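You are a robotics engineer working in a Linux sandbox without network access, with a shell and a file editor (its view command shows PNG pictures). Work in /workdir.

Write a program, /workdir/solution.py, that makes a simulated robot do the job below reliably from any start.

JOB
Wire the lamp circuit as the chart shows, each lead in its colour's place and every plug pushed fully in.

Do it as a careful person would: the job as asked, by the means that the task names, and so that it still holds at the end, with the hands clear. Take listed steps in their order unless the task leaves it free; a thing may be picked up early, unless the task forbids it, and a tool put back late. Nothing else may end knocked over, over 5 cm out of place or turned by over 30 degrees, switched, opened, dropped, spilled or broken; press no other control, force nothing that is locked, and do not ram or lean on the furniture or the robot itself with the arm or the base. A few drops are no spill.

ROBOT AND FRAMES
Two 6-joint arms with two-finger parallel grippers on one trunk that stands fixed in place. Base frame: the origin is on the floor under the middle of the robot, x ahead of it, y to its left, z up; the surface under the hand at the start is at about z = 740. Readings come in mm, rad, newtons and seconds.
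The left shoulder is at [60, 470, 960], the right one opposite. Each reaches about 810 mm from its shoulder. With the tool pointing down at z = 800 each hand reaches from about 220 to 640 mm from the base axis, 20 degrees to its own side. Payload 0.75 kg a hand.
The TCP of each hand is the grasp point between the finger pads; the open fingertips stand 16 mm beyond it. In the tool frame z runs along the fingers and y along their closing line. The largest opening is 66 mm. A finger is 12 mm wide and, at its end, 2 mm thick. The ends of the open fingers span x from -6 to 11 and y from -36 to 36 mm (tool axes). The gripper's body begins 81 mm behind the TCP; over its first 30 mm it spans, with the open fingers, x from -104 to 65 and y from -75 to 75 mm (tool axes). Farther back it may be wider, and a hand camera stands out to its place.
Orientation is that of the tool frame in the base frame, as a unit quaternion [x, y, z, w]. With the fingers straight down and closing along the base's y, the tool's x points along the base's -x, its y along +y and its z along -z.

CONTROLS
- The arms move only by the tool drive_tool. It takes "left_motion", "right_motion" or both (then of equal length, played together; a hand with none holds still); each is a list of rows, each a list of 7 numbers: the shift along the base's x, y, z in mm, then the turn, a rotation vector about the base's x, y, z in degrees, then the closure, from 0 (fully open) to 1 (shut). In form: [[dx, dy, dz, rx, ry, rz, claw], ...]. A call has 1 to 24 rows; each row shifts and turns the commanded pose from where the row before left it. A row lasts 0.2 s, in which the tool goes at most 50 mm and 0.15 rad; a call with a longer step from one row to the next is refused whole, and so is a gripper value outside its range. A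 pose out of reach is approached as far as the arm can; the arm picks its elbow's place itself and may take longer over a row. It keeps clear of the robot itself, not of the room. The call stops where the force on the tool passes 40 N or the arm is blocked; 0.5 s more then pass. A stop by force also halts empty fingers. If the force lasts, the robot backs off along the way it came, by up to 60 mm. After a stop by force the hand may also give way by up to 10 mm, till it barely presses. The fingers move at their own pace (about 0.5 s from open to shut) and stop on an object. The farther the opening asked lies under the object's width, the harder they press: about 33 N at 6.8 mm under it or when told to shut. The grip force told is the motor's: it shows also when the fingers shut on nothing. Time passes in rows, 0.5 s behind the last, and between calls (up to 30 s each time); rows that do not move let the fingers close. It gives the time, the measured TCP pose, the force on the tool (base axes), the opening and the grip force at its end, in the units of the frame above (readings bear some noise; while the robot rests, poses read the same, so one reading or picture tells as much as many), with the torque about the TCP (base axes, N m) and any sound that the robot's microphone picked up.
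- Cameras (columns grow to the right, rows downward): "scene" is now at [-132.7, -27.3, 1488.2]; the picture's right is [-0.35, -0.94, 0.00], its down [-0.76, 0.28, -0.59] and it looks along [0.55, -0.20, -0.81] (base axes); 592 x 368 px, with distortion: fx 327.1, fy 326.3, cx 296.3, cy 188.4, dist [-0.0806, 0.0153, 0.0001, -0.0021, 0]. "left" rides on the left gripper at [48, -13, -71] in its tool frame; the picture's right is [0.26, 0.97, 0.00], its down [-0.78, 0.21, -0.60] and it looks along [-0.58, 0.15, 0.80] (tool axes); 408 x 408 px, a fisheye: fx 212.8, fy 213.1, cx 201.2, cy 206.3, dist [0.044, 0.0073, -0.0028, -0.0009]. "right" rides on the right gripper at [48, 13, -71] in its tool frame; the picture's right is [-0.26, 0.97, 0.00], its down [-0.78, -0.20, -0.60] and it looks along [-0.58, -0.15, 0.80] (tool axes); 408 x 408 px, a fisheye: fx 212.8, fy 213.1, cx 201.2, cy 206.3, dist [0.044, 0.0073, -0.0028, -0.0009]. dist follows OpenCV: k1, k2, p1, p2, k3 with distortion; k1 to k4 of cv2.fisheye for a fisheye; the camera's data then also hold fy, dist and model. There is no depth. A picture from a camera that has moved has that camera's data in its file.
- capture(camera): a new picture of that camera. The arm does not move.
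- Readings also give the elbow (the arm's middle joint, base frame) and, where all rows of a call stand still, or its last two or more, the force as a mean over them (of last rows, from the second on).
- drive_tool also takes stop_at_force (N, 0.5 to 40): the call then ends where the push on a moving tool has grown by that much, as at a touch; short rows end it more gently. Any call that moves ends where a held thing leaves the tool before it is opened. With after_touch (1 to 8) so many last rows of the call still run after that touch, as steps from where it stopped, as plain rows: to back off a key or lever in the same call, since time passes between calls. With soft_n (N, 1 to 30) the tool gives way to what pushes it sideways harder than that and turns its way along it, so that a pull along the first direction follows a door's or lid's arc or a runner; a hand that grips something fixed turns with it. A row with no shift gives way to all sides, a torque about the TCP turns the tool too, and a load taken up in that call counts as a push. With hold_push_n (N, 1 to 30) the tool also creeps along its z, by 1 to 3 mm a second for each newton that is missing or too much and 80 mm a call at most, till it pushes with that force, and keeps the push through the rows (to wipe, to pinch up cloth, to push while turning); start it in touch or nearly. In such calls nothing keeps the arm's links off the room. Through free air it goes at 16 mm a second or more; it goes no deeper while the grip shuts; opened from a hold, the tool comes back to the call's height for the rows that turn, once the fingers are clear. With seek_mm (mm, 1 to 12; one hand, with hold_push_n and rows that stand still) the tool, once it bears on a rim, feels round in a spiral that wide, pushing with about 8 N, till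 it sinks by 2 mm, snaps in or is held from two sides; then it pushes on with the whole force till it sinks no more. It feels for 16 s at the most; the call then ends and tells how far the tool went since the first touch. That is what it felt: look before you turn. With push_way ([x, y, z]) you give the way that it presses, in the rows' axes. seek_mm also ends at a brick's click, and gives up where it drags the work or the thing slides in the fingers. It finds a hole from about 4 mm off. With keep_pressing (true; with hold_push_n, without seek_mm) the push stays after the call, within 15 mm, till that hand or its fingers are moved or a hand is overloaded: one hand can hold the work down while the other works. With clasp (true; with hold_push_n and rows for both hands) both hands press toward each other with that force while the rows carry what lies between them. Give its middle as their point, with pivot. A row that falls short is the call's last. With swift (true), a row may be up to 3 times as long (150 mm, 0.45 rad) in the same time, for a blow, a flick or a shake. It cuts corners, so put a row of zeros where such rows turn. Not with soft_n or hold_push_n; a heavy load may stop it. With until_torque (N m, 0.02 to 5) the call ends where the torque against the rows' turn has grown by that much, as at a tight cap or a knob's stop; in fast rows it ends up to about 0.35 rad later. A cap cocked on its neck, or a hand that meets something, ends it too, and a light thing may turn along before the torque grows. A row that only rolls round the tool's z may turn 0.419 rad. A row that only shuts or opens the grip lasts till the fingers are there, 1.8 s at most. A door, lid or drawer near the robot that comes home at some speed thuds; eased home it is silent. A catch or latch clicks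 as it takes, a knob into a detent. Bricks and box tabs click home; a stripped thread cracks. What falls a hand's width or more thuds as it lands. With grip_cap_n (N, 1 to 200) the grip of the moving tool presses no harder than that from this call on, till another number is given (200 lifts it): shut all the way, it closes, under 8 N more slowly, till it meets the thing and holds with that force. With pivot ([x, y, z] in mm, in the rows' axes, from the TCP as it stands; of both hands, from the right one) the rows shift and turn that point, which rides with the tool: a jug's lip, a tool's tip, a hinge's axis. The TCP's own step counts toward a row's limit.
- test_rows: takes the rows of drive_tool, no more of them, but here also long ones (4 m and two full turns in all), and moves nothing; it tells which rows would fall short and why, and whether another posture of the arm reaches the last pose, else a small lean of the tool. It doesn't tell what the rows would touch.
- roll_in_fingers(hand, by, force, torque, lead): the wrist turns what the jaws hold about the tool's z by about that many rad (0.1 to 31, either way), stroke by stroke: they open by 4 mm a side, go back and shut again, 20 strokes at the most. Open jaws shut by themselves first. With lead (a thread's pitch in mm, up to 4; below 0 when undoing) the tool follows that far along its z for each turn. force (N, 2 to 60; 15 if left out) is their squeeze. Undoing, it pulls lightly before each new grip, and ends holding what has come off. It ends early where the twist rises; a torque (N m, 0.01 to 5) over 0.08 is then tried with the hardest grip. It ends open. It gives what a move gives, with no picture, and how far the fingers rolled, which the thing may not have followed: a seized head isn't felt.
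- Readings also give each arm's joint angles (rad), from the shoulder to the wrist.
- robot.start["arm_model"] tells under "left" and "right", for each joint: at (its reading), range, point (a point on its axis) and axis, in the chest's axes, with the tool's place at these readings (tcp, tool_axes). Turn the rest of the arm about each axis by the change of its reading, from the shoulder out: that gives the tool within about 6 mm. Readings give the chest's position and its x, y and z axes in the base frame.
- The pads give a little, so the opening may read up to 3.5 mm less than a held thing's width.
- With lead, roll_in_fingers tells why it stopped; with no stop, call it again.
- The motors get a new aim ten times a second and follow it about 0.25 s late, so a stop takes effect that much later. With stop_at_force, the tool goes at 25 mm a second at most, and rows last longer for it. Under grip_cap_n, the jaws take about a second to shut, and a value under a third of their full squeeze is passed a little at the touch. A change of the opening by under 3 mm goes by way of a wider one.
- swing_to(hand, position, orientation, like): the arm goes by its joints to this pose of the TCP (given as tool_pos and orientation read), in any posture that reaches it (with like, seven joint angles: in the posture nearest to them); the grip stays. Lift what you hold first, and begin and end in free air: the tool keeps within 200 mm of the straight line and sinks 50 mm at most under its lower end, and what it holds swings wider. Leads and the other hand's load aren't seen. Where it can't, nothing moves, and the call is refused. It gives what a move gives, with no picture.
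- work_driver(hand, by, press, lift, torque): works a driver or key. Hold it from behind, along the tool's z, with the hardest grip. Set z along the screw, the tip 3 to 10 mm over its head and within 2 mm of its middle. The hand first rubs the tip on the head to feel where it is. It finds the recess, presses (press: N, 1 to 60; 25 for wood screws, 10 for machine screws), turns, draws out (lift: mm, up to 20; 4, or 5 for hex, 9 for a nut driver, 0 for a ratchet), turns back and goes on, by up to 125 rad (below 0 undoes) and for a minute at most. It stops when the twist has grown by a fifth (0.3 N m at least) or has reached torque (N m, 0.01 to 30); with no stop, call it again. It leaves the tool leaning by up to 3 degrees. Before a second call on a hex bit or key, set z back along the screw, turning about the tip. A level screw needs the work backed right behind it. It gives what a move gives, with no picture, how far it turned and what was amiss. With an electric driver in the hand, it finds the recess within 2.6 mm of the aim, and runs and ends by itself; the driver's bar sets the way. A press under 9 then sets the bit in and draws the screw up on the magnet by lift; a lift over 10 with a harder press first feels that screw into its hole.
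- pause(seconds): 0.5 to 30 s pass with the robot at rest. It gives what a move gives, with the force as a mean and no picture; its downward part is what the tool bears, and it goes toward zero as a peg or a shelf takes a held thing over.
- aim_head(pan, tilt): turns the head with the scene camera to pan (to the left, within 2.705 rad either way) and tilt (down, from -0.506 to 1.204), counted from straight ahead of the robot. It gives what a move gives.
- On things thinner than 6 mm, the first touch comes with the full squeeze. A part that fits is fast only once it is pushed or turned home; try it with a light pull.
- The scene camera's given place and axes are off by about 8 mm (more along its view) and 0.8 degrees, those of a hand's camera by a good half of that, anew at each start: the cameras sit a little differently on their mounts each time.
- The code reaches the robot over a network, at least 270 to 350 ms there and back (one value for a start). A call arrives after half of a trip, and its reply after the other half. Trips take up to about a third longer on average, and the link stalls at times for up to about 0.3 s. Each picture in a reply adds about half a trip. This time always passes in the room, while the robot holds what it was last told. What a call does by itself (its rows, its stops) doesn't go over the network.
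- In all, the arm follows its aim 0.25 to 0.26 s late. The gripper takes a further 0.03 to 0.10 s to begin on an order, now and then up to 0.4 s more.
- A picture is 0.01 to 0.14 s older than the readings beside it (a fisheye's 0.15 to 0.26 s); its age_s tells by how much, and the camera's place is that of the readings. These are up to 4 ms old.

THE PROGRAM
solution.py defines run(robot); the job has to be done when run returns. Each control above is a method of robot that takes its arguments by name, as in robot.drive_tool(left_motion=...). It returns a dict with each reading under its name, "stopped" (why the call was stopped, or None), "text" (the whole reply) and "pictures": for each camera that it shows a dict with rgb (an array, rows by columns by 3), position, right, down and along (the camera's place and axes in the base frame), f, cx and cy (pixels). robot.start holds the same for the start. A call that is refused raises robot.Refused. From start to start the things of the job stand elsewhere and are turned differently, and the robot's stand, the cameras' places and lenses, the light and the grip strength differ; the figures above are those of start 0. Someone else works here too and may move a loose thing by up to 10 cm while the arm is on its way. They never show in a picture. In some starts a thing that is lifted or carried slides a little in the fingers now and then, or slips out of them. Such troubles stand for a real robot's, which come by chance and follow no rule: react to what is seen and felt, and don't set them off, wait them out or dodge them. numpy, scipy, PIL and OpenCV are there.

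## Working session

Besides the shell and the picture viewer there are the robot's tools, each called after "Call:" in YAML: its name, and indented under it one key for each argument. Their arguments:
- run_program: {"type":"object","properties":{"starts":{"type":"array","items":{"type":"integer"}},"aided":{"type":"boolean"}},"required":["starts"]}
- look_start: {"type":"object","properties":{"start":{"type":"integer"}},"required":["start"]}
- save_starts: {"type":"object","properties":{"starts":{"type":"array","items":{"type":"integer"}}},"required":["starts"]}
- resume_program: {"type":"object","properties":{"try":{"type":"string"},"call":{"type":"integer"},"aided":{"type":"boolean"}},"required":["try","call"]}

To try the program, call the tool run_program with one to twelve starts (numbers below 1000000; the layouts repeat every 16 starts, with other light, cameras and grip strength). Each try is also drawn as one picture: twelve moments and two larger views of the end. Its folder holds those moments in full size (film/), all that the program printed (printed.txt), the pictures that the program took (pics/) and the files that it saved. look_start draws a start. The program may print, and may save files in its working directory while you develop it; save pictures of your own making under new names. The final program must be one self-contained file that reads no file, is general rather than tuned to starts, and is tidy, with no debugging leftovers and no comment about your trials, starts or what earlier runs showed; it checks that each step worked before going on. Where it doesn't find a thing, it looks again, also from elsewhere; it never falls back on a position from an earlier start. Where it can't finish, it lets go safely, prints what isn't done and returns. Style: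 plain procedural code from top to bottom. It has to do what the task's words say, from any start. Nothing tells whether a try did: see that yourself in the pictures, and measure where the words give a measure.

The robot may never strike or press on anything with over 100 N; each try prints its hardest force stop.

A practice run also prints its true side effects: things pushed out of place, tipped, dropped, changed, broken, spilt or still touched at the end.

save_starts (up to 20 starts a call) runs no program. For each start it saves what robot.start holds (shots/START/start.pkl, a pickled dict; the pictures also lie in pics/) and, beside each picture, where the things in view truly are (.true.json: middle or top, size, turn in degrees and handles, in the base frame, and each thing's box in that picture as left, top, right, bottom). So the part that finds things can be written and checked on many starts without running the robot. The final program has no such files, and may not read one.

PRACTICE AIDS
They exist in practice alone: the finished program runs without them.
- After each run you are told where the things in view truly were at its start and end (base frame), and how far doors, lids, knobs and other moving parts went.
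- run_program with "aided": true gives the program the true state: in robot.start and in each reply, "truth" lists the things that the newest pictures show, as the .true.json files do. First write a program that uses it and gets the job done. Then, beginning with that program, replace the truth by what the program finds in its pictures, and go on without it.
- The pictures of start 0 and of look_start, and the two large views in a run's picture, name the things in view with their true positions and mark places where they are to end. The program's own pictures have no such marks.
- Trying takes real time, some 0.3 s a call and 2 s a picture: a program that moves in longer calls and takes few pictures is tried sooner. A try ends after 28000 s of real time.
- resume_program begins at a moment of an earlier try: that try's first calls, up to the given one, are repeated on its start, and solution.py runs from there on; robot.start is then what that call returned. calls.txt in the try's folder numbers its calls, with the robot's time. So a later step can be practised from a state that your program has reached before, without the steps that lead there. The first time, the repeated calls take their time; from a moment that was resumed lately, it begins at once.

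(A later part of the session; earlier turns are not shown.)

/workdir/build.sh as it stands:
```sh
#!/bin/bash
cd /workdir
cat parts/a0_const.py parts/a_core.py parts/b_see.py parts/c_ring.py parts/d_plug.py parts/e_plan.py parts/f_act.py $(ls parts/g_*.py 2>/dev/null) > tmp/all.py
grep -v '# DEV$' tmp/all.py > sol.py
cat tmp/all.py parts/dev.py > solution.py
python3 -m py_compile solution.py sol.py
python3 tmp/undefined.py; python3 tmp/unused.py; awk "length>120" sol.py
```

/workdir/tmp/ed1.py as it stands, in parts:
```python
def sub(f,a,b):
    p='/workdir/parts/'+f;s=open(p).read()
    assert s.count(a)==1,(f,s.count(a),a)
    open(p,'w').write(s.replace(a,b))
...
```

```bash
cd /workdir; cat parts/f_act.py | head -420
```

```text
# Moving and looking

def closure_for(width):
    return 1 - width / 66


def raised(T, z):
    return shifted(T, UP * max(0, z - T[2, 3]))


def cross_to(w, arm, goal, **options):
    """Go to a pose by a way that stays over the plugs and clear of the boxes, and doesn't wind the wrist up."""
    for z in (825, 860, 900):
        first, last = raised(tool(arm), z), raised(goal, z)
        half = between(first, last, 0.5)
        if np.linalg.norm(gap(first, last)[3:]) > 1.7:
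            half[:3, :3] = hand_axes(0, 0)
        way = [between(first, half, 0.5), half, between(half, last, 0.5)]
        if min(clearance(w, T, 66) for T in way) > 20:
            break
    return travel(w, arm, [first, *way, last, goal], **options)


def park_pose(arm):
    return pose([300, 450 * arm.side, 1000], hand_axes(0, 0))


def take_turn(w, arm):
    """Park every arm but this one."""
    for other in w.arms:
        if other is not arm and not other.parked:
            other.parked = any(cross_to(w, other, park_pose(other)) for _ in range(2))


def look(w, arm):
    """A picture of a hand's camera, which also corrects the estimate; with its place and its free part."""
    camera = picture(w, arm.name)
    mask = free_view(camera, arm.mount, arm.width)
    free = np.ones_like(mask)
    for sections in PLUG if arm.held is not None else []:
        cover(free, camera, arm.mount, carry(arm.held, solid(sections)[::2]))
    free = mask * cv2.erode(free, np.ones((5, 5), np.uint8))
    seen = sight_sockets(w, arm, camera, free, [socket for socket in SOCKETS if socket not in w.seated])
    w.sighted.update(seen)
    eye = tool(arm) @ arm.mount
    note('look', arm=arm.name, eye=eye, mount=arm.mount, tool=tool(arm), state=w.state.copy(), seen=seen, held=arm.held, width=arm.width, seated=set(w.seated))  # DEV
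    return SimpleNamespace(camera=camera, eye=eye, mask=mask, free=free, seen=seen)


def bare_table(w, view):
    """The view without the boxes and the plugs that are in them."""
    mask = view.mask.copy()
    for box in range(4):
        cover(mask, view.camera, view.eye, carry(box_pose(w, box), box_corners(box, 5)))
    for socket in w.seated:
        cover(mask, view.camera, view.eye, carry(socket_pose(w.state, socket), solid([(0, 9, 4), (45, 9, 4)])[::2]))
    return SimpleNamespace(camera=view.camera, eye=view.eye, mask=mask)


def view_point(w, arm, point, distance, wishes, width):
    """Bring a point into view between the fingers, at the first (heading, tilt) that suits the arm."""
    ray = np.array([0, 0, 16]) - arm.mount[:3, 3]
    spot = arm.mount[:3, 3] + ray * distance / np.linalg.norm(ray)
    goals = [pose(point, hand_axes(*wish)) @ pose(-spot) for wish in wishes]
    costs = [rank + strain(w, arm, goal, width) + 1000 * (clearance(w, goal, width) < 25)
             for rank, goal in enumerate(goals)]
    if min(costs) > 100:
        return None
    cross_to(w, arm, goals[np.argmin(costs)], closure=closure_for(width), rest=1)
    return look(w, arm)


def overview(w, with_chart):
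    """The head's picture of the table, the boxes' middles and what the chart shows; None if they aren't made out."""
    for pan, tilt in ((0, 0.85), (0.2, 0.95), (-0.2, 0.75), (0.1, 0.6)):
        w.robot.aim_head(pan=pan, tilt=tilt)
        camera = picture(w, "scene")
        middles = find_boxes(camera)
        chart = read_chart(camera, middles) if with_chart and middles is not None else None
        if chart or middles is not None and not with_chart:
            return SimpleNamespace(camera=camera, middles=middles, chart=chart)
    return None


def survey(w):
    """The table as the head sees it with the arms out of the way; follows boxes that have been moved."""
    take_turn(w, None)
    seen = overview(w, False)
    if seen is None:
        return None
    camera, middles = seen.camera, seen.middles
    boxes = w.state[48:].reshape(4, 3)[:, :2]
    offset = np.median(boxes - middles, 0)
    note('survey', moved=middles + offset - boxes, offset=offset, state=w.state.copy(), seated=set(w.seated))  # DEV
    for box, moved in enumerate(middles + offset - boxes):
        if np.linalg.norm(moved) > 15:
            boxes[box] += moved
            loosen_box(w, box, 5, 0.1)
    mask = np.ones(camera["image"].shape[:2], np.float32)
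    return bare_table(w, SimpleNamespace(camera=camera, eye=shifted(given_eye(camera), np.r_[offset, 0]), mask=mask))


def sticks_out(w, scene, socket):
    """Whether the head sees a plug of the chart's colour stand out from a socket."""
    colour = w.chart[socket]
    lengths = np.arange(-46, -30 if colour == "black" else -6, 2)
    grid = carry(socket_pose(w.state, socket), table_grid(lengths, np.arange(-42, 43), 0))
    tint = sample(wood_tint(scene, BARE_WOOD), pixels(scene.camera, scene.eye, grid))
    profile = gaussian_filter1d((-tint.mean(2) if colour == "black" else likeness(tint, colour)).mean(0), 1.5)
    return (profile[10:-10] - np.maximum(profile[:-20], profile[20:])).max() > 0.1


def learn_mount(w, arm):
    """Find where the hand's camera truly sits, over the table where the fingers stand out against the wood."""
    fits = []
    for x, y in ((310, 170), (300, 60), (320, 280)):
        cross_to(w, arm, pose([x, y * arm.side, 810], hand_axes(0, 0)), closure=0, rest=1)
        views = [(picture(w, arm.name), arm.width)]
        drive(w, arm, [], closure=closure_for(OPENING), rest=3)
        views.append((picture(w, arm.name), arm.width))
        fits += [fit_mount(arm.mount, views, shift) for shift in mount_guesses(arm.mount, views)]
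        mount, share = max(fits, key=lambda fit: fit[1])
        if share > 0.74:
            break
    arm.mount = mount
    note('mount', share=share)  # DEV
    return share > 0.56


def learn_arm(w, arm):
    """Look at the sockets from several postures, till the arm's errors are known."""
    inward = -arm.side
    red, outer, across = ((1, 0), (0, 0), (2, 0)) if arm.side > 0 else ((2, 0), (3, 1), (1, 1))
    for distance in (230, 200, 260):
        wishes = [(inward * heading, tilt) for heading, tilt in ((0, 25), (20, 25), (0, 10), (35, 30))]
        view = view_point(w, arm, socket_pose(w.state, red)[:3, 3], distance, wishes, 66)
        if view and red in view.seen:
            break
    else:
        return False
    looks = (red, 160, 25, 15), (outer, 220, -20, 10), (outer, 160, 10, 28), (across, 200, 20, 30)
    for socket, distance, heading, tilt in looks:
        wishes = [(inward * heading, tilt), (inward * heading, 15), (inward * 15, 20), (inward * 35, 30)]
        view_point(w, arm, socket_pose(w.state, socket)[:3, 3], distance, wishes, 66)
    return True


# Taking a plug and laying it down

def over(plug, grip, height):
    """Tool pose on the way down to a grip."""
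    return level(plug) @ pose([-0.2 * height, 0, height]) @ grip


def hover(w, arm, plug, grip):
    goal, closure = over(plug, grip, 48), closure_for(opening_at(-grip[0, 3]))
    if near(goal, tool(arm), 50, 1.0):
        return travel(w, arm, [over(plug, grip, 64), goal], closure=closure, rest=1)
    return cross_to(w, arm, goal, closure=closure, rest=1)


def pick(w, arm, colour, plug, grip, strict):
    """From over a plug, go down looking at it and shut the fingers; tells whether they shut on something."""
    target, closure = tool(arm)[:3, 3], closure_for(opening_at(-grip[0, 3]))
    for height, gain in ((28, 1), (15, 0.8), (6, 0.6), (-1, 0.6)):
        target, last = over(plug, grip, height)[:3, 3], target
        advance(w, arm, target - last + gain * (last - tool(arm)[:3, 3]), step=12, closure=closure)
        note('down', e=level(plug)[:3, :3].T @ (tool(arm)[:3, 3] - target), rot=gap(tool(arm), over(plug, grip, 0))[3:], f=arm.force)  # DEV
        if height < 10 and tool(arm)[2, 3] > target[2] + 7:
            return False
        if height == 15:
            view, free_force = look(w, arm), arm.force[2]
            plug, share = best_fit(view, view.eye, colour, [level(plug)], LYING_SPREAD)
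            note('fit', plug=plug, share=share, colour=colour, crowd=crowding(view, colour, plug))  # DEV
            if share < 0.35 or strict and crowding(view, colour, plug)[0] > 2 * CROWDED:
                return False
            overlaid = taken_up(view, colour, plug, [(-26, 8, 6)])[0] > CROWDED
    for _ in range(2):
        if arm.force[2] < free_force + 4:
            advance(w, arm, -2.5 * UP)
            note('down', e=level(plug)[:3, :3].T @ (tool(arm)[:3, 3] - target), rot=np.zeros(3), f=arm.force)  # DEV
    if arm.force[2] > free_force + 10:
        advance(w, arm, 2 * UP)
        note('down', e=level(plug)[:3, :3].T @ (tool(arm)[:3, 3] - target), rot=np.zeros(3), f=arm.force)  # DEV
    arm.held = arm.taken = centred(np.linalg.inv(tool(arm)) @ level(plug))
    shut(w, arm)
    note('shut', width=arm.width, held=arm.held, overlaid=overlaid)  # DEV
    gripped = holds(arm) if strict else 1.5 < arm.width < 14.5
    if gripped and overlaid:
        draw_back(w, arm, plug)
    return gripped


def draw_back(w, arm, plug):
    """Pull a plug out from under another lead, so that lifting it doesn't take that one along."""
    for length in (30, 20, 10):
        goal = shifted(tool(arm), 8 * UP - length * level(plug)[:3, 0])
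        if strain(w, arm, goal) < 100:
            travel(w, arm, [goal], step=10)
            return


def shut(w, arm):
    if not drive(w, arm, [], closure=1, rest=4):
        drive(w, arm, [], rest=4)


def holds(arm):
    return 9 < arm.width < 13


def centred(held):
    """A plug's pose in the tool frame once the fingers have shut on it."""
    pitch = np.arctan2(held[2, 0], -held[0, 0])
    return pose(middle(held) * [1, 0, 1], turn([0, np.pi + pitch, 0])) @ pose([30, 0, 0])


def release(w, arm):
    drive(w, arm, [], closure=closure_for(OPENING), rest=3)
    arm.held, arm.nearer = None, 0.0
    # The robot drops the command of a hand that it finds blocked, and doesn't always say so.
    if np.linalg.norm(gap(arm.aim, arm.read)[:3]) > 45:
        arm.aim = chain(arm, arm.q + SAG)[0]


def let_go(w, arm):
    release(w, arm)
    travel(w, arm, [shifted(tool(arm), [-12, 0, 48])], rest=1)


def holding_at(arm, place):
    """Tool pose that puts the held plug at this place."""
    return place @ np.linalg.inv(arm.held)


def put_down(w, arm, goal):
    """Carry what the hand holds low over the table, and lower it till the tool is at the goal."""
    z = max(tool(arm)[2, 3], goal[2, 3] + 14)
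    if arm.width > 1.5 and travel(w, arm, [raised(tool(arm), z), raised(goal, z)], step=15):
        for height in (7, 0, 0):
            if tool(arm)[2, 3] > goal[2, 3] + height + 2:
                advance(w, arm, goal[:3, 3] + UP * height - tool(arm)[:3, 3], step=10)
            note('lay', e=tool(arm)[:3, 3] - goal[:3, 3], f=arm.force, width=arm.width)  # DEV


# Plugging in

def tip(arm):
    """Where the held pin's tip is: as seen, but so much nearer to the camera as it has been felt to be."""
    sight = arm.held[:3, 3] - arm.mount[:3, 3]
    return carry(tool(arm), arm.held[:3, 3] - arm.nearer * sight / (sight @ arm.held[:3, 0]))


def see_held(w, arm, view, job):
    """How the plug sits in the fingers, even if it has slid or tipped since it was taken; None if it isn't made out."""
    held, share = fit_plug(view.camera, arm.mount, view.mask, job.colour, arm.taken, HELD_SPREAD)
    note('held', held=held, before=arm.held, share=share, colour=job.colour)  # DEV
    steady = share > 0.35 and near(held, arm.taken, 10, 0.11)
    if steady and share > 0.6:
        return held
    guesses = [centred(held)] + [arm.taken @ pose([slide - 34, 0, 0], turn([0, angle, 0])) @ pose([34, 0, 0])
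                                 for slide in (-6, 0, 6) for angle in (0, -0.25, -0.5, -0.75)]
    fits = [(held, share)] + [fit_plug(view.camera, arm.mount, view.mask, job.colour, guess, HELD_SPREAD)
                              for guess in guesses]
    ring = carry(socket_pose(w.state, job.socket), solid([(0, 9, 9)]))
    areas = filled(view, job.colour, [tool(arm) @ fit[0] for fit in fits], ring)
    merits = areas * [1 + 0.4 * fit[1] for fit in fits]
    if steady and merits.max() < 1.08 * merits[0]:
        return held
    held, share = fits[merits.argmax()]
    note('retaken', off=gap(np.linalg.inv(arm.taken) @ held, np.eye(4)) * [1, 1, 1, 57, 57, 57], share=share)  # DEV
    arm.taken = centred(held)
    return held if share > 0.4 else None


def mouth_pose(w, arm, socket, roll):
    """Tool pose with the pin at the socket's mouth, and the line of sight to it then."""
    frame = socket_pose(w.state, socket)
    goal = holding_at(arm, frame @ roll)
    sight = goal[:3, :3] @ (arm.held[:3, 3] - arm.mount[:3, 3])
    return goal, sight / (sight @ frame[:3, 0])


def on_approach(sight, before):
    """Shift from the mouth to the way in, so far before it: in line of sight at last, and lower before that."""
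    shift = -sight * before
    shift[2] = min(shift[2], 2 + 0.15 * before, 9) if before > 0 else shift[2]
    return shift


def side_step(w, arm, view, socket, roll, widest):
    """The shift across the way in from which the fingers hide least of the ring."""
    frame, (goal, sight) = socket_pose(w.state, socket), mouth_pose(w, arm, socket, roll)
    ring, costs = carry(frame, solid([(0, 5, 5), (0, 9, 9)])), {}
    for step in range(-widest, widest + 1, 2):
        eye = shifted(goal, on_approach(sight, 35) + frame[:3, 1] * step) @ arm.mount
        costs[step] = 0.015 * abs(step) - sample(view.free, pixels(view.camera, eye, ring)[None]).mean()
    return frame[:3, 1] * min(costs, key=costs.get)


def stage(w, arm, job, widest):
    """Line the plug up before its socket, with both in sight; gives the turn about the pin and the side step."""
    step = np.zeros(3)
    for attempt in range(4):
        cost, roll = best_roll(w, arm, job.socket, np.linalg.inv(arm.held))
        if cost > 100:
            return None
        goal, sight = mouth_pose(w, arm, job.socket, roll)
        goal = shifted(goal, on_approach(sight, 70) + UP * 8 + step)
        if near(goal, tool(arm), 90, 1.0) and tool(arm)[2, 3] > 780:
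            travel(w, arm, [shifted(goal, [-12, 0, 6]), goal], rest=1)
        else:
            cross_to(w, arm, goal, rest=1)
        view = look(w, arm)
        held = see_held(w, arm, view, job) if holds(arm) else None
        if held is None:
            return None
        arm.held = held
        step = side_step(w, arm, view, job.socket, roll, widest)
        askew = np.linalg.norm(np.cross((tool(arm) @ held)[:3, 0], socket_pose(w.state, job.socket)[:3, 0]))
        note('stage', askew=np.degrees(askew), step=step[1], seen=job.socket in view.seen)  # DEV
        if askew < 0.055 and (job.socket in view.seen or attempt > 1):
            break
        if job.socket not in view.seen and attempt > 0:
            loosen_box(w, job.socket[0], 2.5, 0.02)
    return roll, step


def run_up(w, arm, job, roll, step, aside):
    """Lead the pin to the mouth in ever shorter steps; gives how far left and up of the estimate it arrived."""
    target = tip(arm)
    for before, gain, across in RUN_UP:
        frame, sight = socket_pose(w.state, job.socket), mouth_pose(w, arm, job.socket, roll)[1]
        target, last = carry(frame, np.r_[0, aside + PIN_DROOP]) + on_approach(sight, before) + step * across, target
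        advance(w, arm, target - last + gain * (last - tip(arm)), step=10)
        note('run', before=before, e=tip(arm) - target, f=arm.force, rot=gap(tool(arm), mouth_pose(w, arm, job.socket, roll)[0])[3:])  # DEV
        if not holds(arm):
            return None
        if 5 < before < 40:
            view = look(w, arm)
            held = see_held(w, arm, view, job)
            if held is None or not near(held, arm.held, 15, 0.25) or before < 30 and job.socket not in w.sighted:
                return None
            now, earlier = pixels(view.camera, arm.mount, np.array([held[:3, 3], arm.held[:3, 3]]))
            if np.linalg.norm(now - earlier) > 3:
                arm.held = held
    off = tip(arm) - frame[:3, 3]
    return ((off - sight * (off @ frame[:3, 0])) @ frame[:3, :3])[1:]


def lead_to(arm, goal, force):
    """The joints' way to a pose, and as far beyond it as makes the held pin press with this force."""
    q = joints_for(arm, goal, arm.q, arm.errors)
    q = arm.q if q is None else q
    wrench = np.r_[force, np.cross(goal[:3, :3] @ arm.held[:3, 3], force)]
    return q - arm.q + chain(arm, q)[1].T @ wrench / STIFFNESS


def push_home(w, arm, socket, limit):
    """Push the lined-up plug, letting the socket guide it, till it snaps home; tells whether the pin went in."""
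    frame, free, rest = socket_pose(w.state, socket), arm.lag.copy(), arm.force
    start, axis, felt = tool(arm), frame[:3, 0], 0.0
    depth = (tip(arm) - frame[:3, 3]) @ axis
    went_in, w.snapped = socket in w.seated, False
    for _ in range(14):
        moved = tool(arm)[:3, 3] - start[:3, 3]
        force = axis * min(felt + (3 if went_in or depth > 7 else 0.5), limit)
        lead = lead_to(arm, shifted(start, 0.7 * moved + axis * (0.3 * moved @ axis + 4)), force)
        share = min(1, MOST_LEAD / np.abs(lead + free).max())
        done = drive(w, arm, [chain(arm, arm.q + free + share * lead)[0]], step=6)
        gained = (tip(arm) - frame[:3, 3]) @ axis - depth
        depth, felt = depth + gained, max(0, (rest - arm.force) @ axis)
        went_in = went_in or depth > 11 or w.snapped
        note('push', depth=depth, felt=felt, side=tool(arm)[:3, 3] - start[:3, 3], f=arm.force - rest)  # DEV
        stuck = (felt > limit or share < 1) and gained < 1.5 if went_in else felt > 7.5
        if w.snapped or stuck or not (done and holds(arm)):
            break
    drive(w, arm, [chain(arm, arm.q + free)[0]], step=12)
    if not went_in:
        arm.nearer = np.clip(arm.nearer + 0.7 * (depth - 3.5), 0, 3)
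        note('late', nearer=arm.nearer)  # DEV
    for box in range(4):
        loosen_box(w, box, *((5, 0.05) if box == socket[0] and went_in else (0.5, 0.004)))
    if went_in:
        w.seated.add(socket)
    if w.snapped:
        w.home.add(socket)
    return went_in


def draw_out(w, arm, socket, friction):
    """Pull the held plug out of its socket again; it is out once only the arm's friction holds the hand back."""
    start, axis, back, pull = tool(arm), socket_pose(w.state, socket)[:3, 0], 0.0, 4.0
    for _ in range(14):
        lead = lead_to(arm, shifted(start, -axis * (back + 3)), -axis * pull)
        done = drive(w, arm, [chain(arm, arm.q + arm.sag + lead)[0]], step=6)
        gained = (start[:3, 3] - tool(arm)[:3, 3]) @ axis - back
        back, pull = back + gained, min(pull + (2 if gained < 1.5 else -0.5 * gained), 20)
        note('pull', back=back, pull=pull, side=tool(arm)[:3, 3] - start[:3, 3], f=arm.force)  # DEV
        if back > 21 or not done:
            break
    if back > 21 and arm.force @ axis < friction + 2.5:
        w.seated.remove(socket)
    drive(w, arm, [chain(arm, arm.q + arm.sag)[0]], step=12)
    loosen_box(w, socket[0], 3, 0.04)
    w.drawn.append(socket)
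    note('drawn', out=socket not in w.seated, friction=friction)  # DEV
    return socket not in w.seated


def push_again(w, arm, socket, roll):
    """Let a plug that is partly in straighten, take it anew and push it on; tells whether the fingers found it."""
    grip = np.linalg.inv(arm.held)
    plug = level(tool(arm) @ arm.held) @ pose([-2, 0, SOCKET_HEIGHT - 6]) @ roll
    release(w, arm)
    view = look(w, arm)
    guesses = [plug @ pose([x, 0, 0]) for x in (-4, 0, 3)]
    fit, share = best_fit(view, view.eye, w.chart[socket], guesses, SEATED_SPREAD, False)
```

```bash
cd /workdir; sed -n 420,643p parts/f_act.py
```

```text
    fit, share = best_fit(view, view.eye, w.chart[socket], guesses, SEATED_SPREAD, False)
    note('seat', share=share, plug=fit, guess=plug, bare=0, off=gap(tool(arm), fit @ grip))  # DEV
    if share > 0.35:
        plug = fit
        sight_seated(w, socket, plug)
    goal = shifted(plug @ grip, -UP)
    if abs(gap(goal, tool(arm))[5]) > 0.035 or np.linalg.norm(gap(goal, tool(arm))[:3]) > 5:
        travel(w, arm, [goal], rest=1)
    for _ in range(2):
        across = (np.linalg.inv(tool(arm)) @ goal)[1, 3]
        if abs(across) > 1:
            advance(w, arm, tool(arm)[:3, 1] * across)
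    note('regrip', off=gap(tool(arm), goal))  # DEV
    arm.held = arm.taken = centred(np.linalg.inv(tool(arm)) @ plug)
    shut(w, arm)
    return arm.width > 9 and push_home(w, arm, socket, 23)


def secure(w, arm, socket, roll):
    """Push a plug again till it snaps home, twice at most; tells whether it was still there."""
    return all(socket in w.home or push_again(w, arm, socket, roll) for _ in range(2))


def come_back(w, socket):
    """Go back to a plug that hasn't snapped home, with the other hand if that suits."""
    grip = grip_pose(*GRIPS[0])
    options = [(*best_roll(w, arm, socket, grip), arm) for arm in w.arms]
    _, roll, arm = min(options, key=lambda option: option[0] + 2 * w.missed.count((socket, option[2].name)))
    note('plan', colour=w.chart[socket], socket=socket, plug=np.eye(4), aside=False)  # DEV
    note('aim', arm=arm.name, way=None, plug=np.eye(4))  # DEV
    w.missed.append((socket, arm.name))
    goal = socket_pose(w.state, socket) @ pose([PIN - 4, 0, 0]) @ roll @ grip
    take_turn(w, arm)
    if cross_to(w, arm, shifted(goal, [-12, 0, 48]), closure=closure_for(OPENING), rest=1):
        travel(w, arm, [goal], step=15, rest=1)
        arm.held = np.linalg.inv(grip)
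        if not secure(w, arm, socket, roll):
            w.seated.remove(socket)
        let_go(w, arm)
    note('result', result='back' + '?' * (socket not in w.home))  # DEV


def likeliest_aside(misses):
    """Where beside the estimate the hole most likely is, after misses at these places."""
    span = np.arange(-40, 41) / 10
    places = np.stack(np.meshgrid(span, span), -1)
    belief = (1 + (places ** 2).sum(2) / 2) ** -2
    for miss in misses:
        belief *= 1 - 0.9 * np.exp(-((places - miss) ** 2).sum(2) ** 2)
    return places.reshape(-1, 2)[cv2.GaussianBlur(belief, (0, 0), 7).argmax()]


def insert(w, arm, job):
    """Put the held plug into its socket; where it won't snap home, draw it out and begin anew."""
    socket, misses, w.sighted = job.socket, [], set()
    for widest in (12, 6, 2, 10, 0, 16):
        # Going on along the line of sight to a pin that is nearer than it looks also brings it lower.
        lower = np.array([0, 0.6 * arm.nearer])
        way, aside = stage(w, arm, job, widest), likeliest_aside([miss + lower for miss in misses])
        arrived = None if way is None else run_up(w, arm, job, *way, aside)
        if arrived is None:
            return
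        friction = max(-arm.force[0], 4)
        went_in = np.linalg.norm(arrived - aside) < 2.5 and push_home(w, arm, socket, 20)
        note('poke', at=arrived, went_in=went_in)  # DEV
        if not went_in:
            misses.append(arrived - lower)
            drive(w, arm, [shifted(arm.aim, -socket_pose(w.state, socket)[:3, 0] * 30)])
        elif not secure(w, arm, socket, way[0]) or socket in w.home or w.drawn.count(socket) > 1:
            return
        elif not draw_out(w, arm, socket, friction):
            secure(w, arm, socket, way[0])
            return


# The job

def count_near(plugs, plug):
    return sum(np.linalg.norm(middle(other) - middle(plug)) < 25 for other in plugs)


def plausibility(w, plug):
    """Favours a sighting that points to the boxes, is clear of the robot's deck and hasn't proved false before."""
    return 0.3 * (plug[0, 0] > 0.5) - 0.4 * (middle(plug)[0] < 265) - 0.45 * count_near(w.refuted, plug)


def loose_plugs(w, scene):
    """A job for each empty socket: roughly where its plug lies, or else the next place at which to look for it."""
    boxes, jobs = w.state[48:].reshape(4, 3), []
    area = (222, boxes[:, 0].mean()), (boxes[3, 1] - 220, boxes[0, 1] + 150)
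    for colour in COLOURS:
        sockets = [socket for socket in SOCKETS if w.chart[socket] == colour and socket not in w.seated]
        spots = [(score + plausibility(w, plug), plug)
                 for plug, score in (spot_plugs(scene, colour, *area) if sockets else [])
                 if middle(plug)[0] < boxes[:, 0].mean() - BOX_DEPTH / 2]
        plugs = [plug for score, plug in sorted(spots, key=lambda spot: -spot[0])[:len(sockets)] if score > 0.45]
        plugs.sort(key=lambda plug: -plug[1, 3])
        if len(plugs) < len(sockets):
            sockets.sort(key=lambda socket: sum(abs(socket_pose(w.state, socket)[1, 3] - plug[1, 3]) for plug in plugs))
        for socket in sockets[len(plugs):]:
            x, y = ((-70, 0), (-130, 60), (-130, -60), (-65, 80), (-65, -80))[w.tries[socket] % 5]
            plugs.append(lying(*carry(socket_pose(w.state, socket), [x, y, 0])[:2], 0))
        jobs += [SimpleNamespace(colour=colour, plug=plug, socket=socket) for plug, socket in zip(plugs, sockets)]
    return jobs


def close_in(w, scene, job, aside):
    """Bring a hand over a job's plug; gives the plug's exact pose and the plan for it, or None."""
    plug, way = job.plug, plan(w, scene, job, job.plug, np.zeros(len(HANDLES)), aside)
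    for _ in range(3):
        arm = way[0] if way else w.arms[int(plug[1, 3] < 0)]
        take_turn(w, arm)
        note('aim', arm=arm.name, way=way and way[1:], plug=plug)  # DEV
        if way:
            hover(w, arm, plug, way[1])
            view = look(w, arm)
        else:
            view = view_point(w, arm, middle(plug), 200, [(0, 10), (0, -15), (-25 * arm.side, 25)], 66)
        plugs = find_plugs(bare_table(w, view), job.colour) if view else []
        if not count_near(plugs, plug):
            w.refuted.append(plug)
        plug = min(plugs, key=lambda found: np.linalg.norm(middle(found) - middle(plug)), default=None)
        note('hover', plug=plug, crowd=plugs and crowding(view, job.colour, plug))  # DEV
        way = plan(w, scene, job, level(plug), crowding(view, job.colour, plug), aside) if plugs else None
        if way is None:
            return None
        if near(over(plug, way[1], 48), tool(way[0]), 16, 0.11):
            return (plug, *way)
    take_turn(w, way[0])
    return (plug, *way) if hover(w, way[0], plug, way[1]) else None


def work_on(w, scene, job, aside):
    """Take a plug to its socket, or aside if that is asked for or needed first."""
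    note('plan', colour=job.colour, socket=job.socket, plug=job.plug, aside=aside)  # DEV
    way = close_in(w, scene, job, aside)
    if way is None:
        note('result', result='no way')  # DEV
        return
    plug, arm, grip, place = way
    note('way', arm=arm.name, grip=grip, place=place)  # DEV
    went_well = pick(w, arm, job.colour, plug, grip, place is None)
    result = 'no grip' if not went_well else 'moved'  # DEV
    if went_well and place is None:
        back = holding_at(arm, level(plug))
        insert(w, arm, job)
        went_well = job.socket in w.home
        result = 'in' if went_well else 'missed' if job.socket not in w.seated else 'short'  # DEV
        if job.socket not in w.seated:
            put_down(w, arm, back)
    elif went_well:
        put_down(w, arm, holding_at(arm, place))
    if not went_well:
        w.missed += [(job.socket, arm.name), (job.socket, -grip[0, 3])]
    let_go(w, arm)
    note('result', result=result)  # DEV


def next_plug(w, scene):
    """Plug in the plug whose cable will be least in the others' way, or first move aside one that it would cover."""
    jobs = scene.jobs = loose_plugs(w, scene)
    hindered = np.array([[hindrance(w, job.socket, other.colour, other.plug) for other in jobs] for job in jobs])
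    first = np.argmin(hindered.sum(1) + [0.3 * (w.tries[job.socket] // 2) for job in jobs])
    moves = [(cost, job) for job, worst in zip(jobs, hindered.max(0))
             if min(worst, hindered[first].max()) > 0.5 and w.cleared.count(job.socket) < 2
             for cost, _ in free_places(w, scene, job, job.plug, HANDLES[0])[:1]]
    if moves:
        job = min(moves, key=lambda move: move[0])[1]
        w.cleared.append(job.socket)
        work_on(w, scene, job, True)
    else:
        w.tries[jobs[first].socket] += 1
        work_on(w, scene, jobs[first], w.tries[jobs[first].socket] % 3 == 0)


def wire_up(w):
    for arm in w.arms:
        arm.parked = travel(w, arm, [park_pose(arm)])
    seen = overview(w, True)
    if seen is None:
        print("The boxes and their chart were not made out.")
        return
    w.chart = seen.chart
    start_estimate(w, seen.middles)
    for arm in w.arms[::-1]:
        take_turn(w, arm)
        if not (learn_mount(w, arm) and learn_arm(w, arm)):
            print("The %s hand could not be calibrated." % arm.name)
            return
    for _ in range(32):
        scene = survey(w)
        if scene is None:
            break
        if len(w.home) == len(SOCKETS):
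            w.seated = {socket for socket in SOCKETS if sticks_out(w, scene, socket)}
            w.home &= w.seated
            note('check', seated=set(w.seated))  # DEV
        short = [socket for socket in w.seated - w.home if w.revisited.count(socket) < 2]
        if short:
            w.revisited.append(short[0])
            come_back(w, short[0])
        elif len(w.seated) < len(SOCKETS):
            next_plug(w, scene)
        else:
            break


def run(robot):
    w = SimpleNamespace(robot=robot, arms=[make_arm(robot.start, name) for name in ("left", "right")], snapped=False,
                        sighted=set(), seated=set(), home=set(), refuted=[], missed=[], cleared=[], drawn=[],
                        revisited=[], tries=dict.fromkeys(SOCKETS, 0))
    try:
        wire_up(w)
    except robot.Refused as refusal:
        print("The robot refused a call: %s" % refusal)
        for arm in w.arms:
            arm.aim = arm.read
            if arm.held is not None:
                put_down(w, arm, holding_at(arm, level(shifted(tool(arm) @ arm.held, [-50, 0, 0]))))
                let_go(w, arm)
    take_turn(w, None)
    for box, right in sorted(set(SOCKETS) - w.home):
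        lack = "the plug was not heard to snap home" if (box, right) in w.seated else "there is no plug"
        print("Not done: %s in the %s socket of the %s." % (lack, ("left", "right")[right], BOXES[box].name))
```

```bash
cd /workdir; cat parts/a0_const.py parts/a_core.py; cat tmp/ed1.py; cat tmp/rival5.py
```

```text
"""Wires the lamp circuit as its chart shows.

The head reads the chart and finds the boxes and the plugs roughly. Each hand calibrates its camera on its own fingers
and its arm on the sockets' rings. Then plug after plug is taken from the table, led to its socket along the hand
camera's line of sight, and pushed in till it is heard to snap home. Lengths are in mm, and poses are 4 x 4 matrices.
"""
from types import SimpleNamespace

import cv2
import numpy as np
from numpy.lib.stride_tricks import sliding_window_view
from scipy.ndimage import gaussian_filter1d
from scipy.optimize import least_squares
from scipy.signal import find_peaks
from scipy.spatial.transform import Rotation

# The robot: the joints that move, how they trail their command, and how far they may be from what they read.
JOINTS = [0, 1, 3, 4, 5, 6]
FRICTION_BAND = np.array([3.0, 11.0, 6.0, 1.5, 1.5, 3.0]) / 1000
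SAG = np.array([0.0, 10.0, -22.0, 0.0, 8.0, 0.0]) / 1000
STIFFNESS = np.array([80, 250, 250, 60, 175, 22]) * 1000.0
MOST_LEAD = 0.11
JOINT_DROOP = [0, -0.012, 0.02, 0, -0.03, 0]
ARM_SPREAD = np.r_[0.025, 0.025, 0.03, 0.04, 0.05, 0.04, [0.02] * 6, [3.0] * 3, [0.01] * 3, [1.0] * 3, [0.007] * 3]
WORK_POSTURE = np.array([0.8, 0.4, 1.7, -0.2, 0.8, 1.0])
DECK = (185, 840)

# The table and the boxes. A lid's colour is given as log ratios to the wood's.
UP = np.array([0.0, 0.0, 1.0])
TABLE = 740.0
BARE_WOOD = np.mgrid[280:420:5, -200:200:5, TABLE:TABLE + 1][..., 0].transpose(1, 2, 0)
RED, BLACK, YELLOW, BLUE = (125, 25, 15), (22, 19, 15), (150, 110, 12), (30, 55, 105)
BOXES = [
    SimpleNamespace(name="switch", width=104, height=80, pitch=44, rings=(YELLOW, YELLOW), face=(130, 118, 90),
                    lid=(0.09, 0.26, 0.49)),
    SimpleNamespace(name="supply", width=130, height=110, pitch=48, rings=(RED, BLACK), face=(30, 42, 58),
                    lid=(-0.95, -0.5, 0.15)),
    SimpleNamespace(name="ammeter", width=130, height=125, pitch=48, rings=(RED, BLACK), face=(62, 57, 52),
                    lid=(-0.14, 0.08, 0.44)),
    SimpleNamespace(name="lamp", width=104, height=80, pitch=44, rings=(BLUE, BLUE), face=(34, 58, 32),
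                    lid=(-0.72, -0.13, -0.09))]
BOX_DEPTH = 120.0
SOCKETS = [(box, right) for box in range(4) for right in (0, 1)]
SOCKET_HEIGHT = 42.0
RING_RADII = [2.2, 3.0, 7.7, 8.2]

COLOURS = ("red", "blue", "yellow", "black")
# How much of the red, green and blue light each of the chart's inks takes from the paper.
INKS = {"red": (0.45, 0.9, 1), "blue": (1, 0.85, 0.55), "yellow": (0.3, 0.45, 1), "black": (0.87, 0.9, 1)}
# Mixes of the colour channels that set a plug's parts off from the wood, and by how many pixels the parts then swell.
AGAINST_WOOD = {"red": (-0.7, 0.7, 0), "blue": (0.5, 0, -0.5), "yellow": (0, 0, 1.5), "pin": (1, 0, -1)}
HALO = {"red": 0.2, "blue": 0.3, "yellow": 1.1, "black": 0.35, "pin": -0.1}

# Pin, body, relief and cable as sections: place behind the tip, half width, radius of the corners.
PLUG = [[(0, 1.35, 1.35), (5.5, 1.8, 1.8), (16.5, 1.8, 1.8)],
        [(16.5, 5.1, 2.3), (17.1, 5.7, 2.9), (45.8, 5.7, 2.9), (46.4, 5.1, 2.3)],
        [(46.4, 4.9, 4.9), (59.3, 2.6, 2.6)], [(59.3, 2, 2), (66, 2, 2)]]
PIN = 16.5
PIN_DROOP = np.array([0, 0.6])
# How far a plug may be shifted and turned from where it is expected.
LYING_SPREAD = np.array([4, 3, 1.5, 0.02, 0.03, 0.15])
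HELD_SPREAD = np.array([2.5, 0.4, 2.0, 0.02, 0.06, 0.015])
SEATED_SPREAD = np.array([4, 3, 1.0, 0.1, 0.02, 0.1])

# The fingers' opening over a plug, and the share of their landing place that other leads may take up.
OPENING = 25.0
CROWDED = 0.012
# Ways to hold a plug: the hand's tilt, and how far the pin's tip stands ahead of the TCP.
GRIPS = [(20, 36), (15, 38), (25, 35), (10, 42), (30, 35), (20, 40)]
# Where to hold a plug that is only to be moved aside: body, its front, relief, cable.
HANDLES = [36, 26, 54, 66]
# The hand's tilt for that, and its turn against the plug.
STANCES = [(20, 0), (5, 0), (32, 0), (-10, 0), (45, 0), (-25, 0), (0, 30), (0, -30)]
# Stops on the way to a socket: distance before it, share of the last miss that is made up, share of the side step.
RUN_UP = [(50, 1, 1), (35, 1, 1), (24, 1, 0.55), (14, 0.8, 0.1), (8, 0.6, 0), (3, 0.5, 0), (-2, 0.4, 0)]


# Geometry, and the arms

def turn(rotvec):
    return cv2.Rodrigues(np.asarray(rotvec, float))[0]


def pose(position=(0, 0, 0), axes=np.eye(3)):
    T = np.eye(4)
    T[:3, :3], T[:3, 3] = axes, position
    return T


def carry(T, points):
    return np.asarray(points, float) @ T[:3, :3].T + T[:3, 3]


def gap(A, B):
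    """Shift and rotation vector that lead from pose B to pose A."""
    return np.r_[A[:3, 3] - B[:3, 3], Rotation.from_matrix(A[:3, :3] @ B[:3, :3].T).as_rotvec()]


def near(A, B, distance, angle):
    d = gap(A, B)
    return np.linalg.norm(d[:3]) < distance and np.linalg.norm(d[3:]) < angle


def between(A, B, share):
    d = gap(B, A) * share
    return pose(A[:3, 3] + d[:3], turn(d[3:]) @ A[:3, :3])


def heading_of(T):
    return np.arctan2(T[1, 0], T[0, 0])


def hand_axes(heading, tilt):
    """Fingers down, leaning by tilt towards the heading (both in degrees)."""
    return turn([0, 0, np.radians(heading)]) @ turn([0, np.radians(180 - tilt), 0])


def chain(arm, q):
    """Tool pose and Jacobian of the ideal arm."""
    T, axes, points = np.eye(4), [], []
    for axis, point, angle in zip(arm.axes, arm.points, q - arm.home):
        axes.append(T[:3, :3] @ axis)
        points.append(carry(T, point))
        R = turn(axis * angle)
        T = T @ pose(point - R @ point, R)
    T = T @ arm.tool
    return T, np.vstack([np.cross(axes, T[:3, 3] - points).T, np.transpose(axes)])


def true_pose(arm, q, errors):
    """Tool pose of an arm with errors in its joints, its base and its flange."""
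    T = chain(arm, q + errors[:6] + errors[6:12] * (q - WORK_POSTURE))[0]
    R, shoulder = turn(errors[15:18]), arm.points[1]
    return pose(shoulder - R @ shoulder + errors[12:15], R) @ T @ pose(errors[18:21], turn(errors[21:24]))


def joints_for(arm, goal, q, errors=np.zeros(24)):
    """Joint readings near q at which the tool is at the goal, or None."""
    for _ in range(30):
        miss = gap(goal, true_pose(arm, q, errors))
        if np.abs(miss[:3]).max() < 0.005 and np.abs(miss[3:]).max() < 2e-5:
            return q
        step = np.linalg.lstsq(chain(arm, q + errors[:6])[1], miss, rcond=None)[0]
        q = q + step * min(1, 0.4 / np.abs(step).max())
    return None


def slack(arm, q):
    """How far (rad) the joints stay from their limits."""
    return np.minimum(q - arm.limits[:, 0], arm.limits[:, 1] - q).min()


def read_arm(arm, reply):
    arm.read = pose(reply[arm.name + "_tool_pos"], Rotation.from_quat(reply[arm.name + "_orientation"]).as_matrix())
    q = np.array(reply[arm.name + "_joint angles"])[JOINTS]
    T, jacobian = chain(arm, q)
    scale = np.array([1, 1, 1, 200, 200, 200])
    weighted = jacobian * scale[:, None]
    arm.q = q + np.linalg.solve(weighted.T @ weighted + np.eye(6), weighted.T @ (gap(arm.read, T) * scale))
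    arm.width = reply[arm.name + "_gripper_width"]
    arm.force = np.array(reply[arm.name + "_wrist_force"])


def given_eye(camera):
    axes = np.transpose([camera["right"], camera["down"], camera["along"]])
    return pose(camera["position"], Rotation.from_matrix(axes).as_matrix())


def make_arm(start, name):
    model, chest = start["arm_model"][name], np.array(start["chest position"])
    axes = np.array(model["axis"])[JOINTS]
    arm = SimpleNamespace(
        name=name, side=1 if name == "left" else -1, closure=0.0,
        axes=axes / np.linalg.norm(axes, axis=1)[:, None], points=np.array(model["point"])[JOINTS] + chest,
        home=np.array(model["at"])[JOINTS], limits=np.array(model["range"])[JOINTS],
        tool=pose(chest + model["tcp"], Rotation.from_matrix(np.transpose(model["tool_axes"])).as_matrix()),
        errors=np.zeros(24), sag=SAG.copy(), held=None, taken=None, nearer=0.0, parked=False)
    read_arm(arm, start)
    arm.aim, arm.lag = arm.read, np.zeros(6)
    arm.mount = np.linalg.inv(arm.read) @ given_eye(start["pictures"][name])
    return arm


def tool(arm):
    return true_pose(arm, arm.q, arm.errors)


def drive(w, arm, aims, closure=None, step=35, rest=0):
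    """Lead the commanded pose through the aims; tells whether the arm followed to the end."""
    arm.closure = arm.closure if closure is None else closure
    rows, way = [], [arm.aim]
    for aim in aims:
        d = gap(aim, way[-1])
        n = int(max(np.linalg.norm(d[:3]) / step, np.linalg.norm(d[3:]) / 0.12)) + 1
        rows += [np.r_[d[:3] / n, np.degrees(d[3:] / n), arm.closure].tolist()] * n
        way += [between(way[-1], aim, (i + 1) / n) for i in range(n)]
    rows += [[0, 0, 0, 0, 0, 0, arm.closure]] * rest
    for first in range(0, len(rows), 24):
        reply = w.robot.drive_tool(**{arm.name + "_motion": rows[first:first + 24]})
        read_arm(arm, reply)
        w.snapped = w.snapped or "snap" in reply["text"]
        arm.aim = way[min(first + 24, len(way) - 1)]
        aimed = joints_for(arm, arm.aim, arm.q)
        # After a stop, or short of a pose that it can't reach, the robot goes on from where the tool is.
        if reply["stopped"] or aimed is None or np.abs(aimed - arm.q).max() > 0.2:
            note('dropped', arm=arm.name, stopped=reply["stopped"], lag=None if aimed is None else aimed - arm.q)  # DEV
            arm.aim, arm.lag = arm.read, np.zeros(6)
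            return False
        arm.lag = aimed - arm.q
    return True


def travel(w, arm, goals, **options):
    """Go through the goals, allowing for the joints' sag and friction."""
    q, aims = arm.q, []
    for goal in goals:
        q, last = joints_for(arm, goal, q, arm.errors), q
        if q is None or slack(arm, q) < -0.03:
            note('refused', arm=arm.name, q=q)  # DEV
            return False
        way = np.clip((q - last) / 0.01, -1, 1)
        aims.append(chain(arm, q + arm.sag + way * FRICTION_BAND)[0])
    arm.parked = False
    done = drive(w, arm, aims, **options)
    if done:
        arm.sag = np.where(np.abs(way) > 0.5, arm.lag - way * FRICTION_BAND, arm.sag)
    return done


def shifted(T, shift):
    return pose(shift) @ T


def advance(w, arm, shift, **options):
    """A short step without a turn, for the last stretch of an approach."""
    return drive(w, arm, [shifted(arm.aim, arm.read[:3, :3] @ tool(arm)[:3, :3].T @ shift)], **options)
def sub(f,a,b):
    p='/workdir/parts/'+f;s=open(p).read()
    assert s.count(a)==1,(f,s.count(a),a)
    open(p,'w').write(s.replace(a,b))
def fn(f,name,new):
    p='/workdir/parts/'+f;s=open(p).read()
    i=s.index('def '+name+'(');j=s.find('\n\n\n',i);j=len(s)-1 if j<0 else j
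    open(p,'w').write(s[:i]+new.strip('\n')+s[j:])
import sys; sys.path.insert(0,'/workdir')
from rep import *
import sol,os,time
from multiprocessing import Pool
def one(run):
    out=[]
    try:L,N=load('runs/'+run)
    except Exception: return out
    taken=None
    for j,(i,t,k) in enumerate(N):
        if t=="look":lk=k
        if t=="plan":sock=k["socket"]
        if t=='shut':taken=k['held']
        if t=='regrip':taken=None
        if t=='held':
            ret=N[j+1][2] if N[j+1][1]=='retaken' else None
            if taken is not None and (k['share']<0.6 or ret):
                c=prep(L[i][2]['pictures'][lk['arm']]);mount=lk['mount']
                view=SimpleNamespace(camera=c,mask=free_view(c,mount,lk['width']),eye=lk['tool']@mount)
                arm=SimpleNamespace(mount=mount,taken=taken.copy(),held=k['before'])
                sol.tool=lambda arm:lk['tool']
                t0=time.process_time()
                h=sol.see_held(SimpleNamespace(state=lk["state"]),arm,view,SimpleNamespace(colour=k["colour"],socket=sock))
                d=gap(np.linalg.inv(taken)@(arm.taken if h is None else h),np.eye(4))
                out.append((run,i,k['colour'],k['share'],h is None,not np.allclose(arm.taken,taken),d*[1,1,1,57,57,57],time.process_time()-t0))
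            if ret is not None:
                taken=None
    return out
if __name__=='__main__':
    runs=[r for r in sorted(os.listdir('runs')) if r[:3] in sys.argv[1:]]
    with Pool(2) as p: rows=sum(p.map(one,runs),[])
    import collections
    print(len(rows),collections.Counter(r[2] for r in rows),np.mean([r[-1] for r in rows]))
    for r in rows:
        if r[4] or r[5]: print(*r[:3],'%.2f'%r[3],'NONE' if r[4] else '',r1(r[6]))
```

```bash
cd /workdir/tmp; python3 - <<'E'
from ed1 import *
sub('f_act.py','free_force + 10:','free_force + 7.5:')
sub('f_act.py','(w.tries[job.socket] // 2)','(w.tries[job.socket] // 4)')
sub('f_act.py','steady = share > 0.35 and near','steady = share > 0.25 and near')
sub('f_act.py','    if steady and merits.max() < 1.08 * merits[0]:\n','    if steady and (merits.max() < 1.08 * merits[0] or areas[merits.argmax()] < areas[0]):\n')
E
cd ..; diff -r parts parts_030; ./build.sh; time python3 tmp/rival5.py 029 030
```

```text
diff -r parts/f_act.py parts_030/f_act.py
184c184
<     if arm.force[2] > free_force + 7.5:
---
>     if arm.force[2] > free_force + 10:
260c260
<     steady = share > 0.25 and near(held, arm.taken, 10, 0.11)
---
>     steady = share > 0.35 and near(held, arm.taken, 10, 0.11)
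270c270
<     if steady and (merits.max() < 1.08 * merits[0] or areas[merits.argmax()] < areas[0]):
---
>     if steady and merits.max() < 1.08 * merits[0]:
582c582
<     first = np.argmin(hindered.sum(1) + [0.3 * (w.tries[job.socket] // 4) for job in jobs])
---
>     first = np.argmin(hindered.sum(1) + [0.3 * (w.tries[job.socket] // 2) for job in jobs])
names checked
unused top ['run']
attrs unread set()
265 Counter({'yellow': 144, 'blue': 76, 'black': 33, 'red': 12}) 1.5479591093924527
029_start194 237 black 0.65  [-1.2, -0.5, 4.2, 0.6, -15.0, -0.4]
029_start194 393 yellow 0.67  [1.3, -0.1, 2.8, 0.3, -9.8, -0.7]
029_start200 42 red 0.79  [0.2, 0.1, 4.0, -0.4, -13.5, -0.7]
029_start201 437 blue 0.46  [-4.4, 0.5, 9.8, 0.5, -29.6, 0.5]
029_start201 458 blue 0.46  [1.4, -1.3, 8.1, 0.2, -15.7, -0.3]
029_start201 504 blue 0.52  [1.3, 0.4, 11.9, -0.3, -22.1, -1.0]
029_start201 526 blue 0.45  [1.3, -1.4, 7.8, 0.3, -15.8, -0.4]
029_start201 574 blue 0.65  [1.7, 0.6, 7.1, -0.2, -12.6, -0.1]
030_start215 458 black 0.43  [10.1, 0.0, 1.0, -0.1, -0.2, 0.1]
030_start215 558 blue 0.65  [5.4, -0.5, -6.9, -0.1, 7.9, -0.2]
030_start230 149 blue 0.40  [0.9, -1.9, 5.0, -0.2, -20.1, -2.1]
030_start230 292 black 0.84  [-0.7, -0.5, 2.7, 0.5, -8.8, 0.2]
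030_start230 412 yellow 0.48  [1.0, -0.5, 2.0, -0.1, -8.1, 0.1]
030_start233 137 blue 0.76  [-1.3, 0.3, 1.3, 0.1, -8.8, -0.4]
real	3m51.183s
user	7m5.859s
sys	0m9.770s
```

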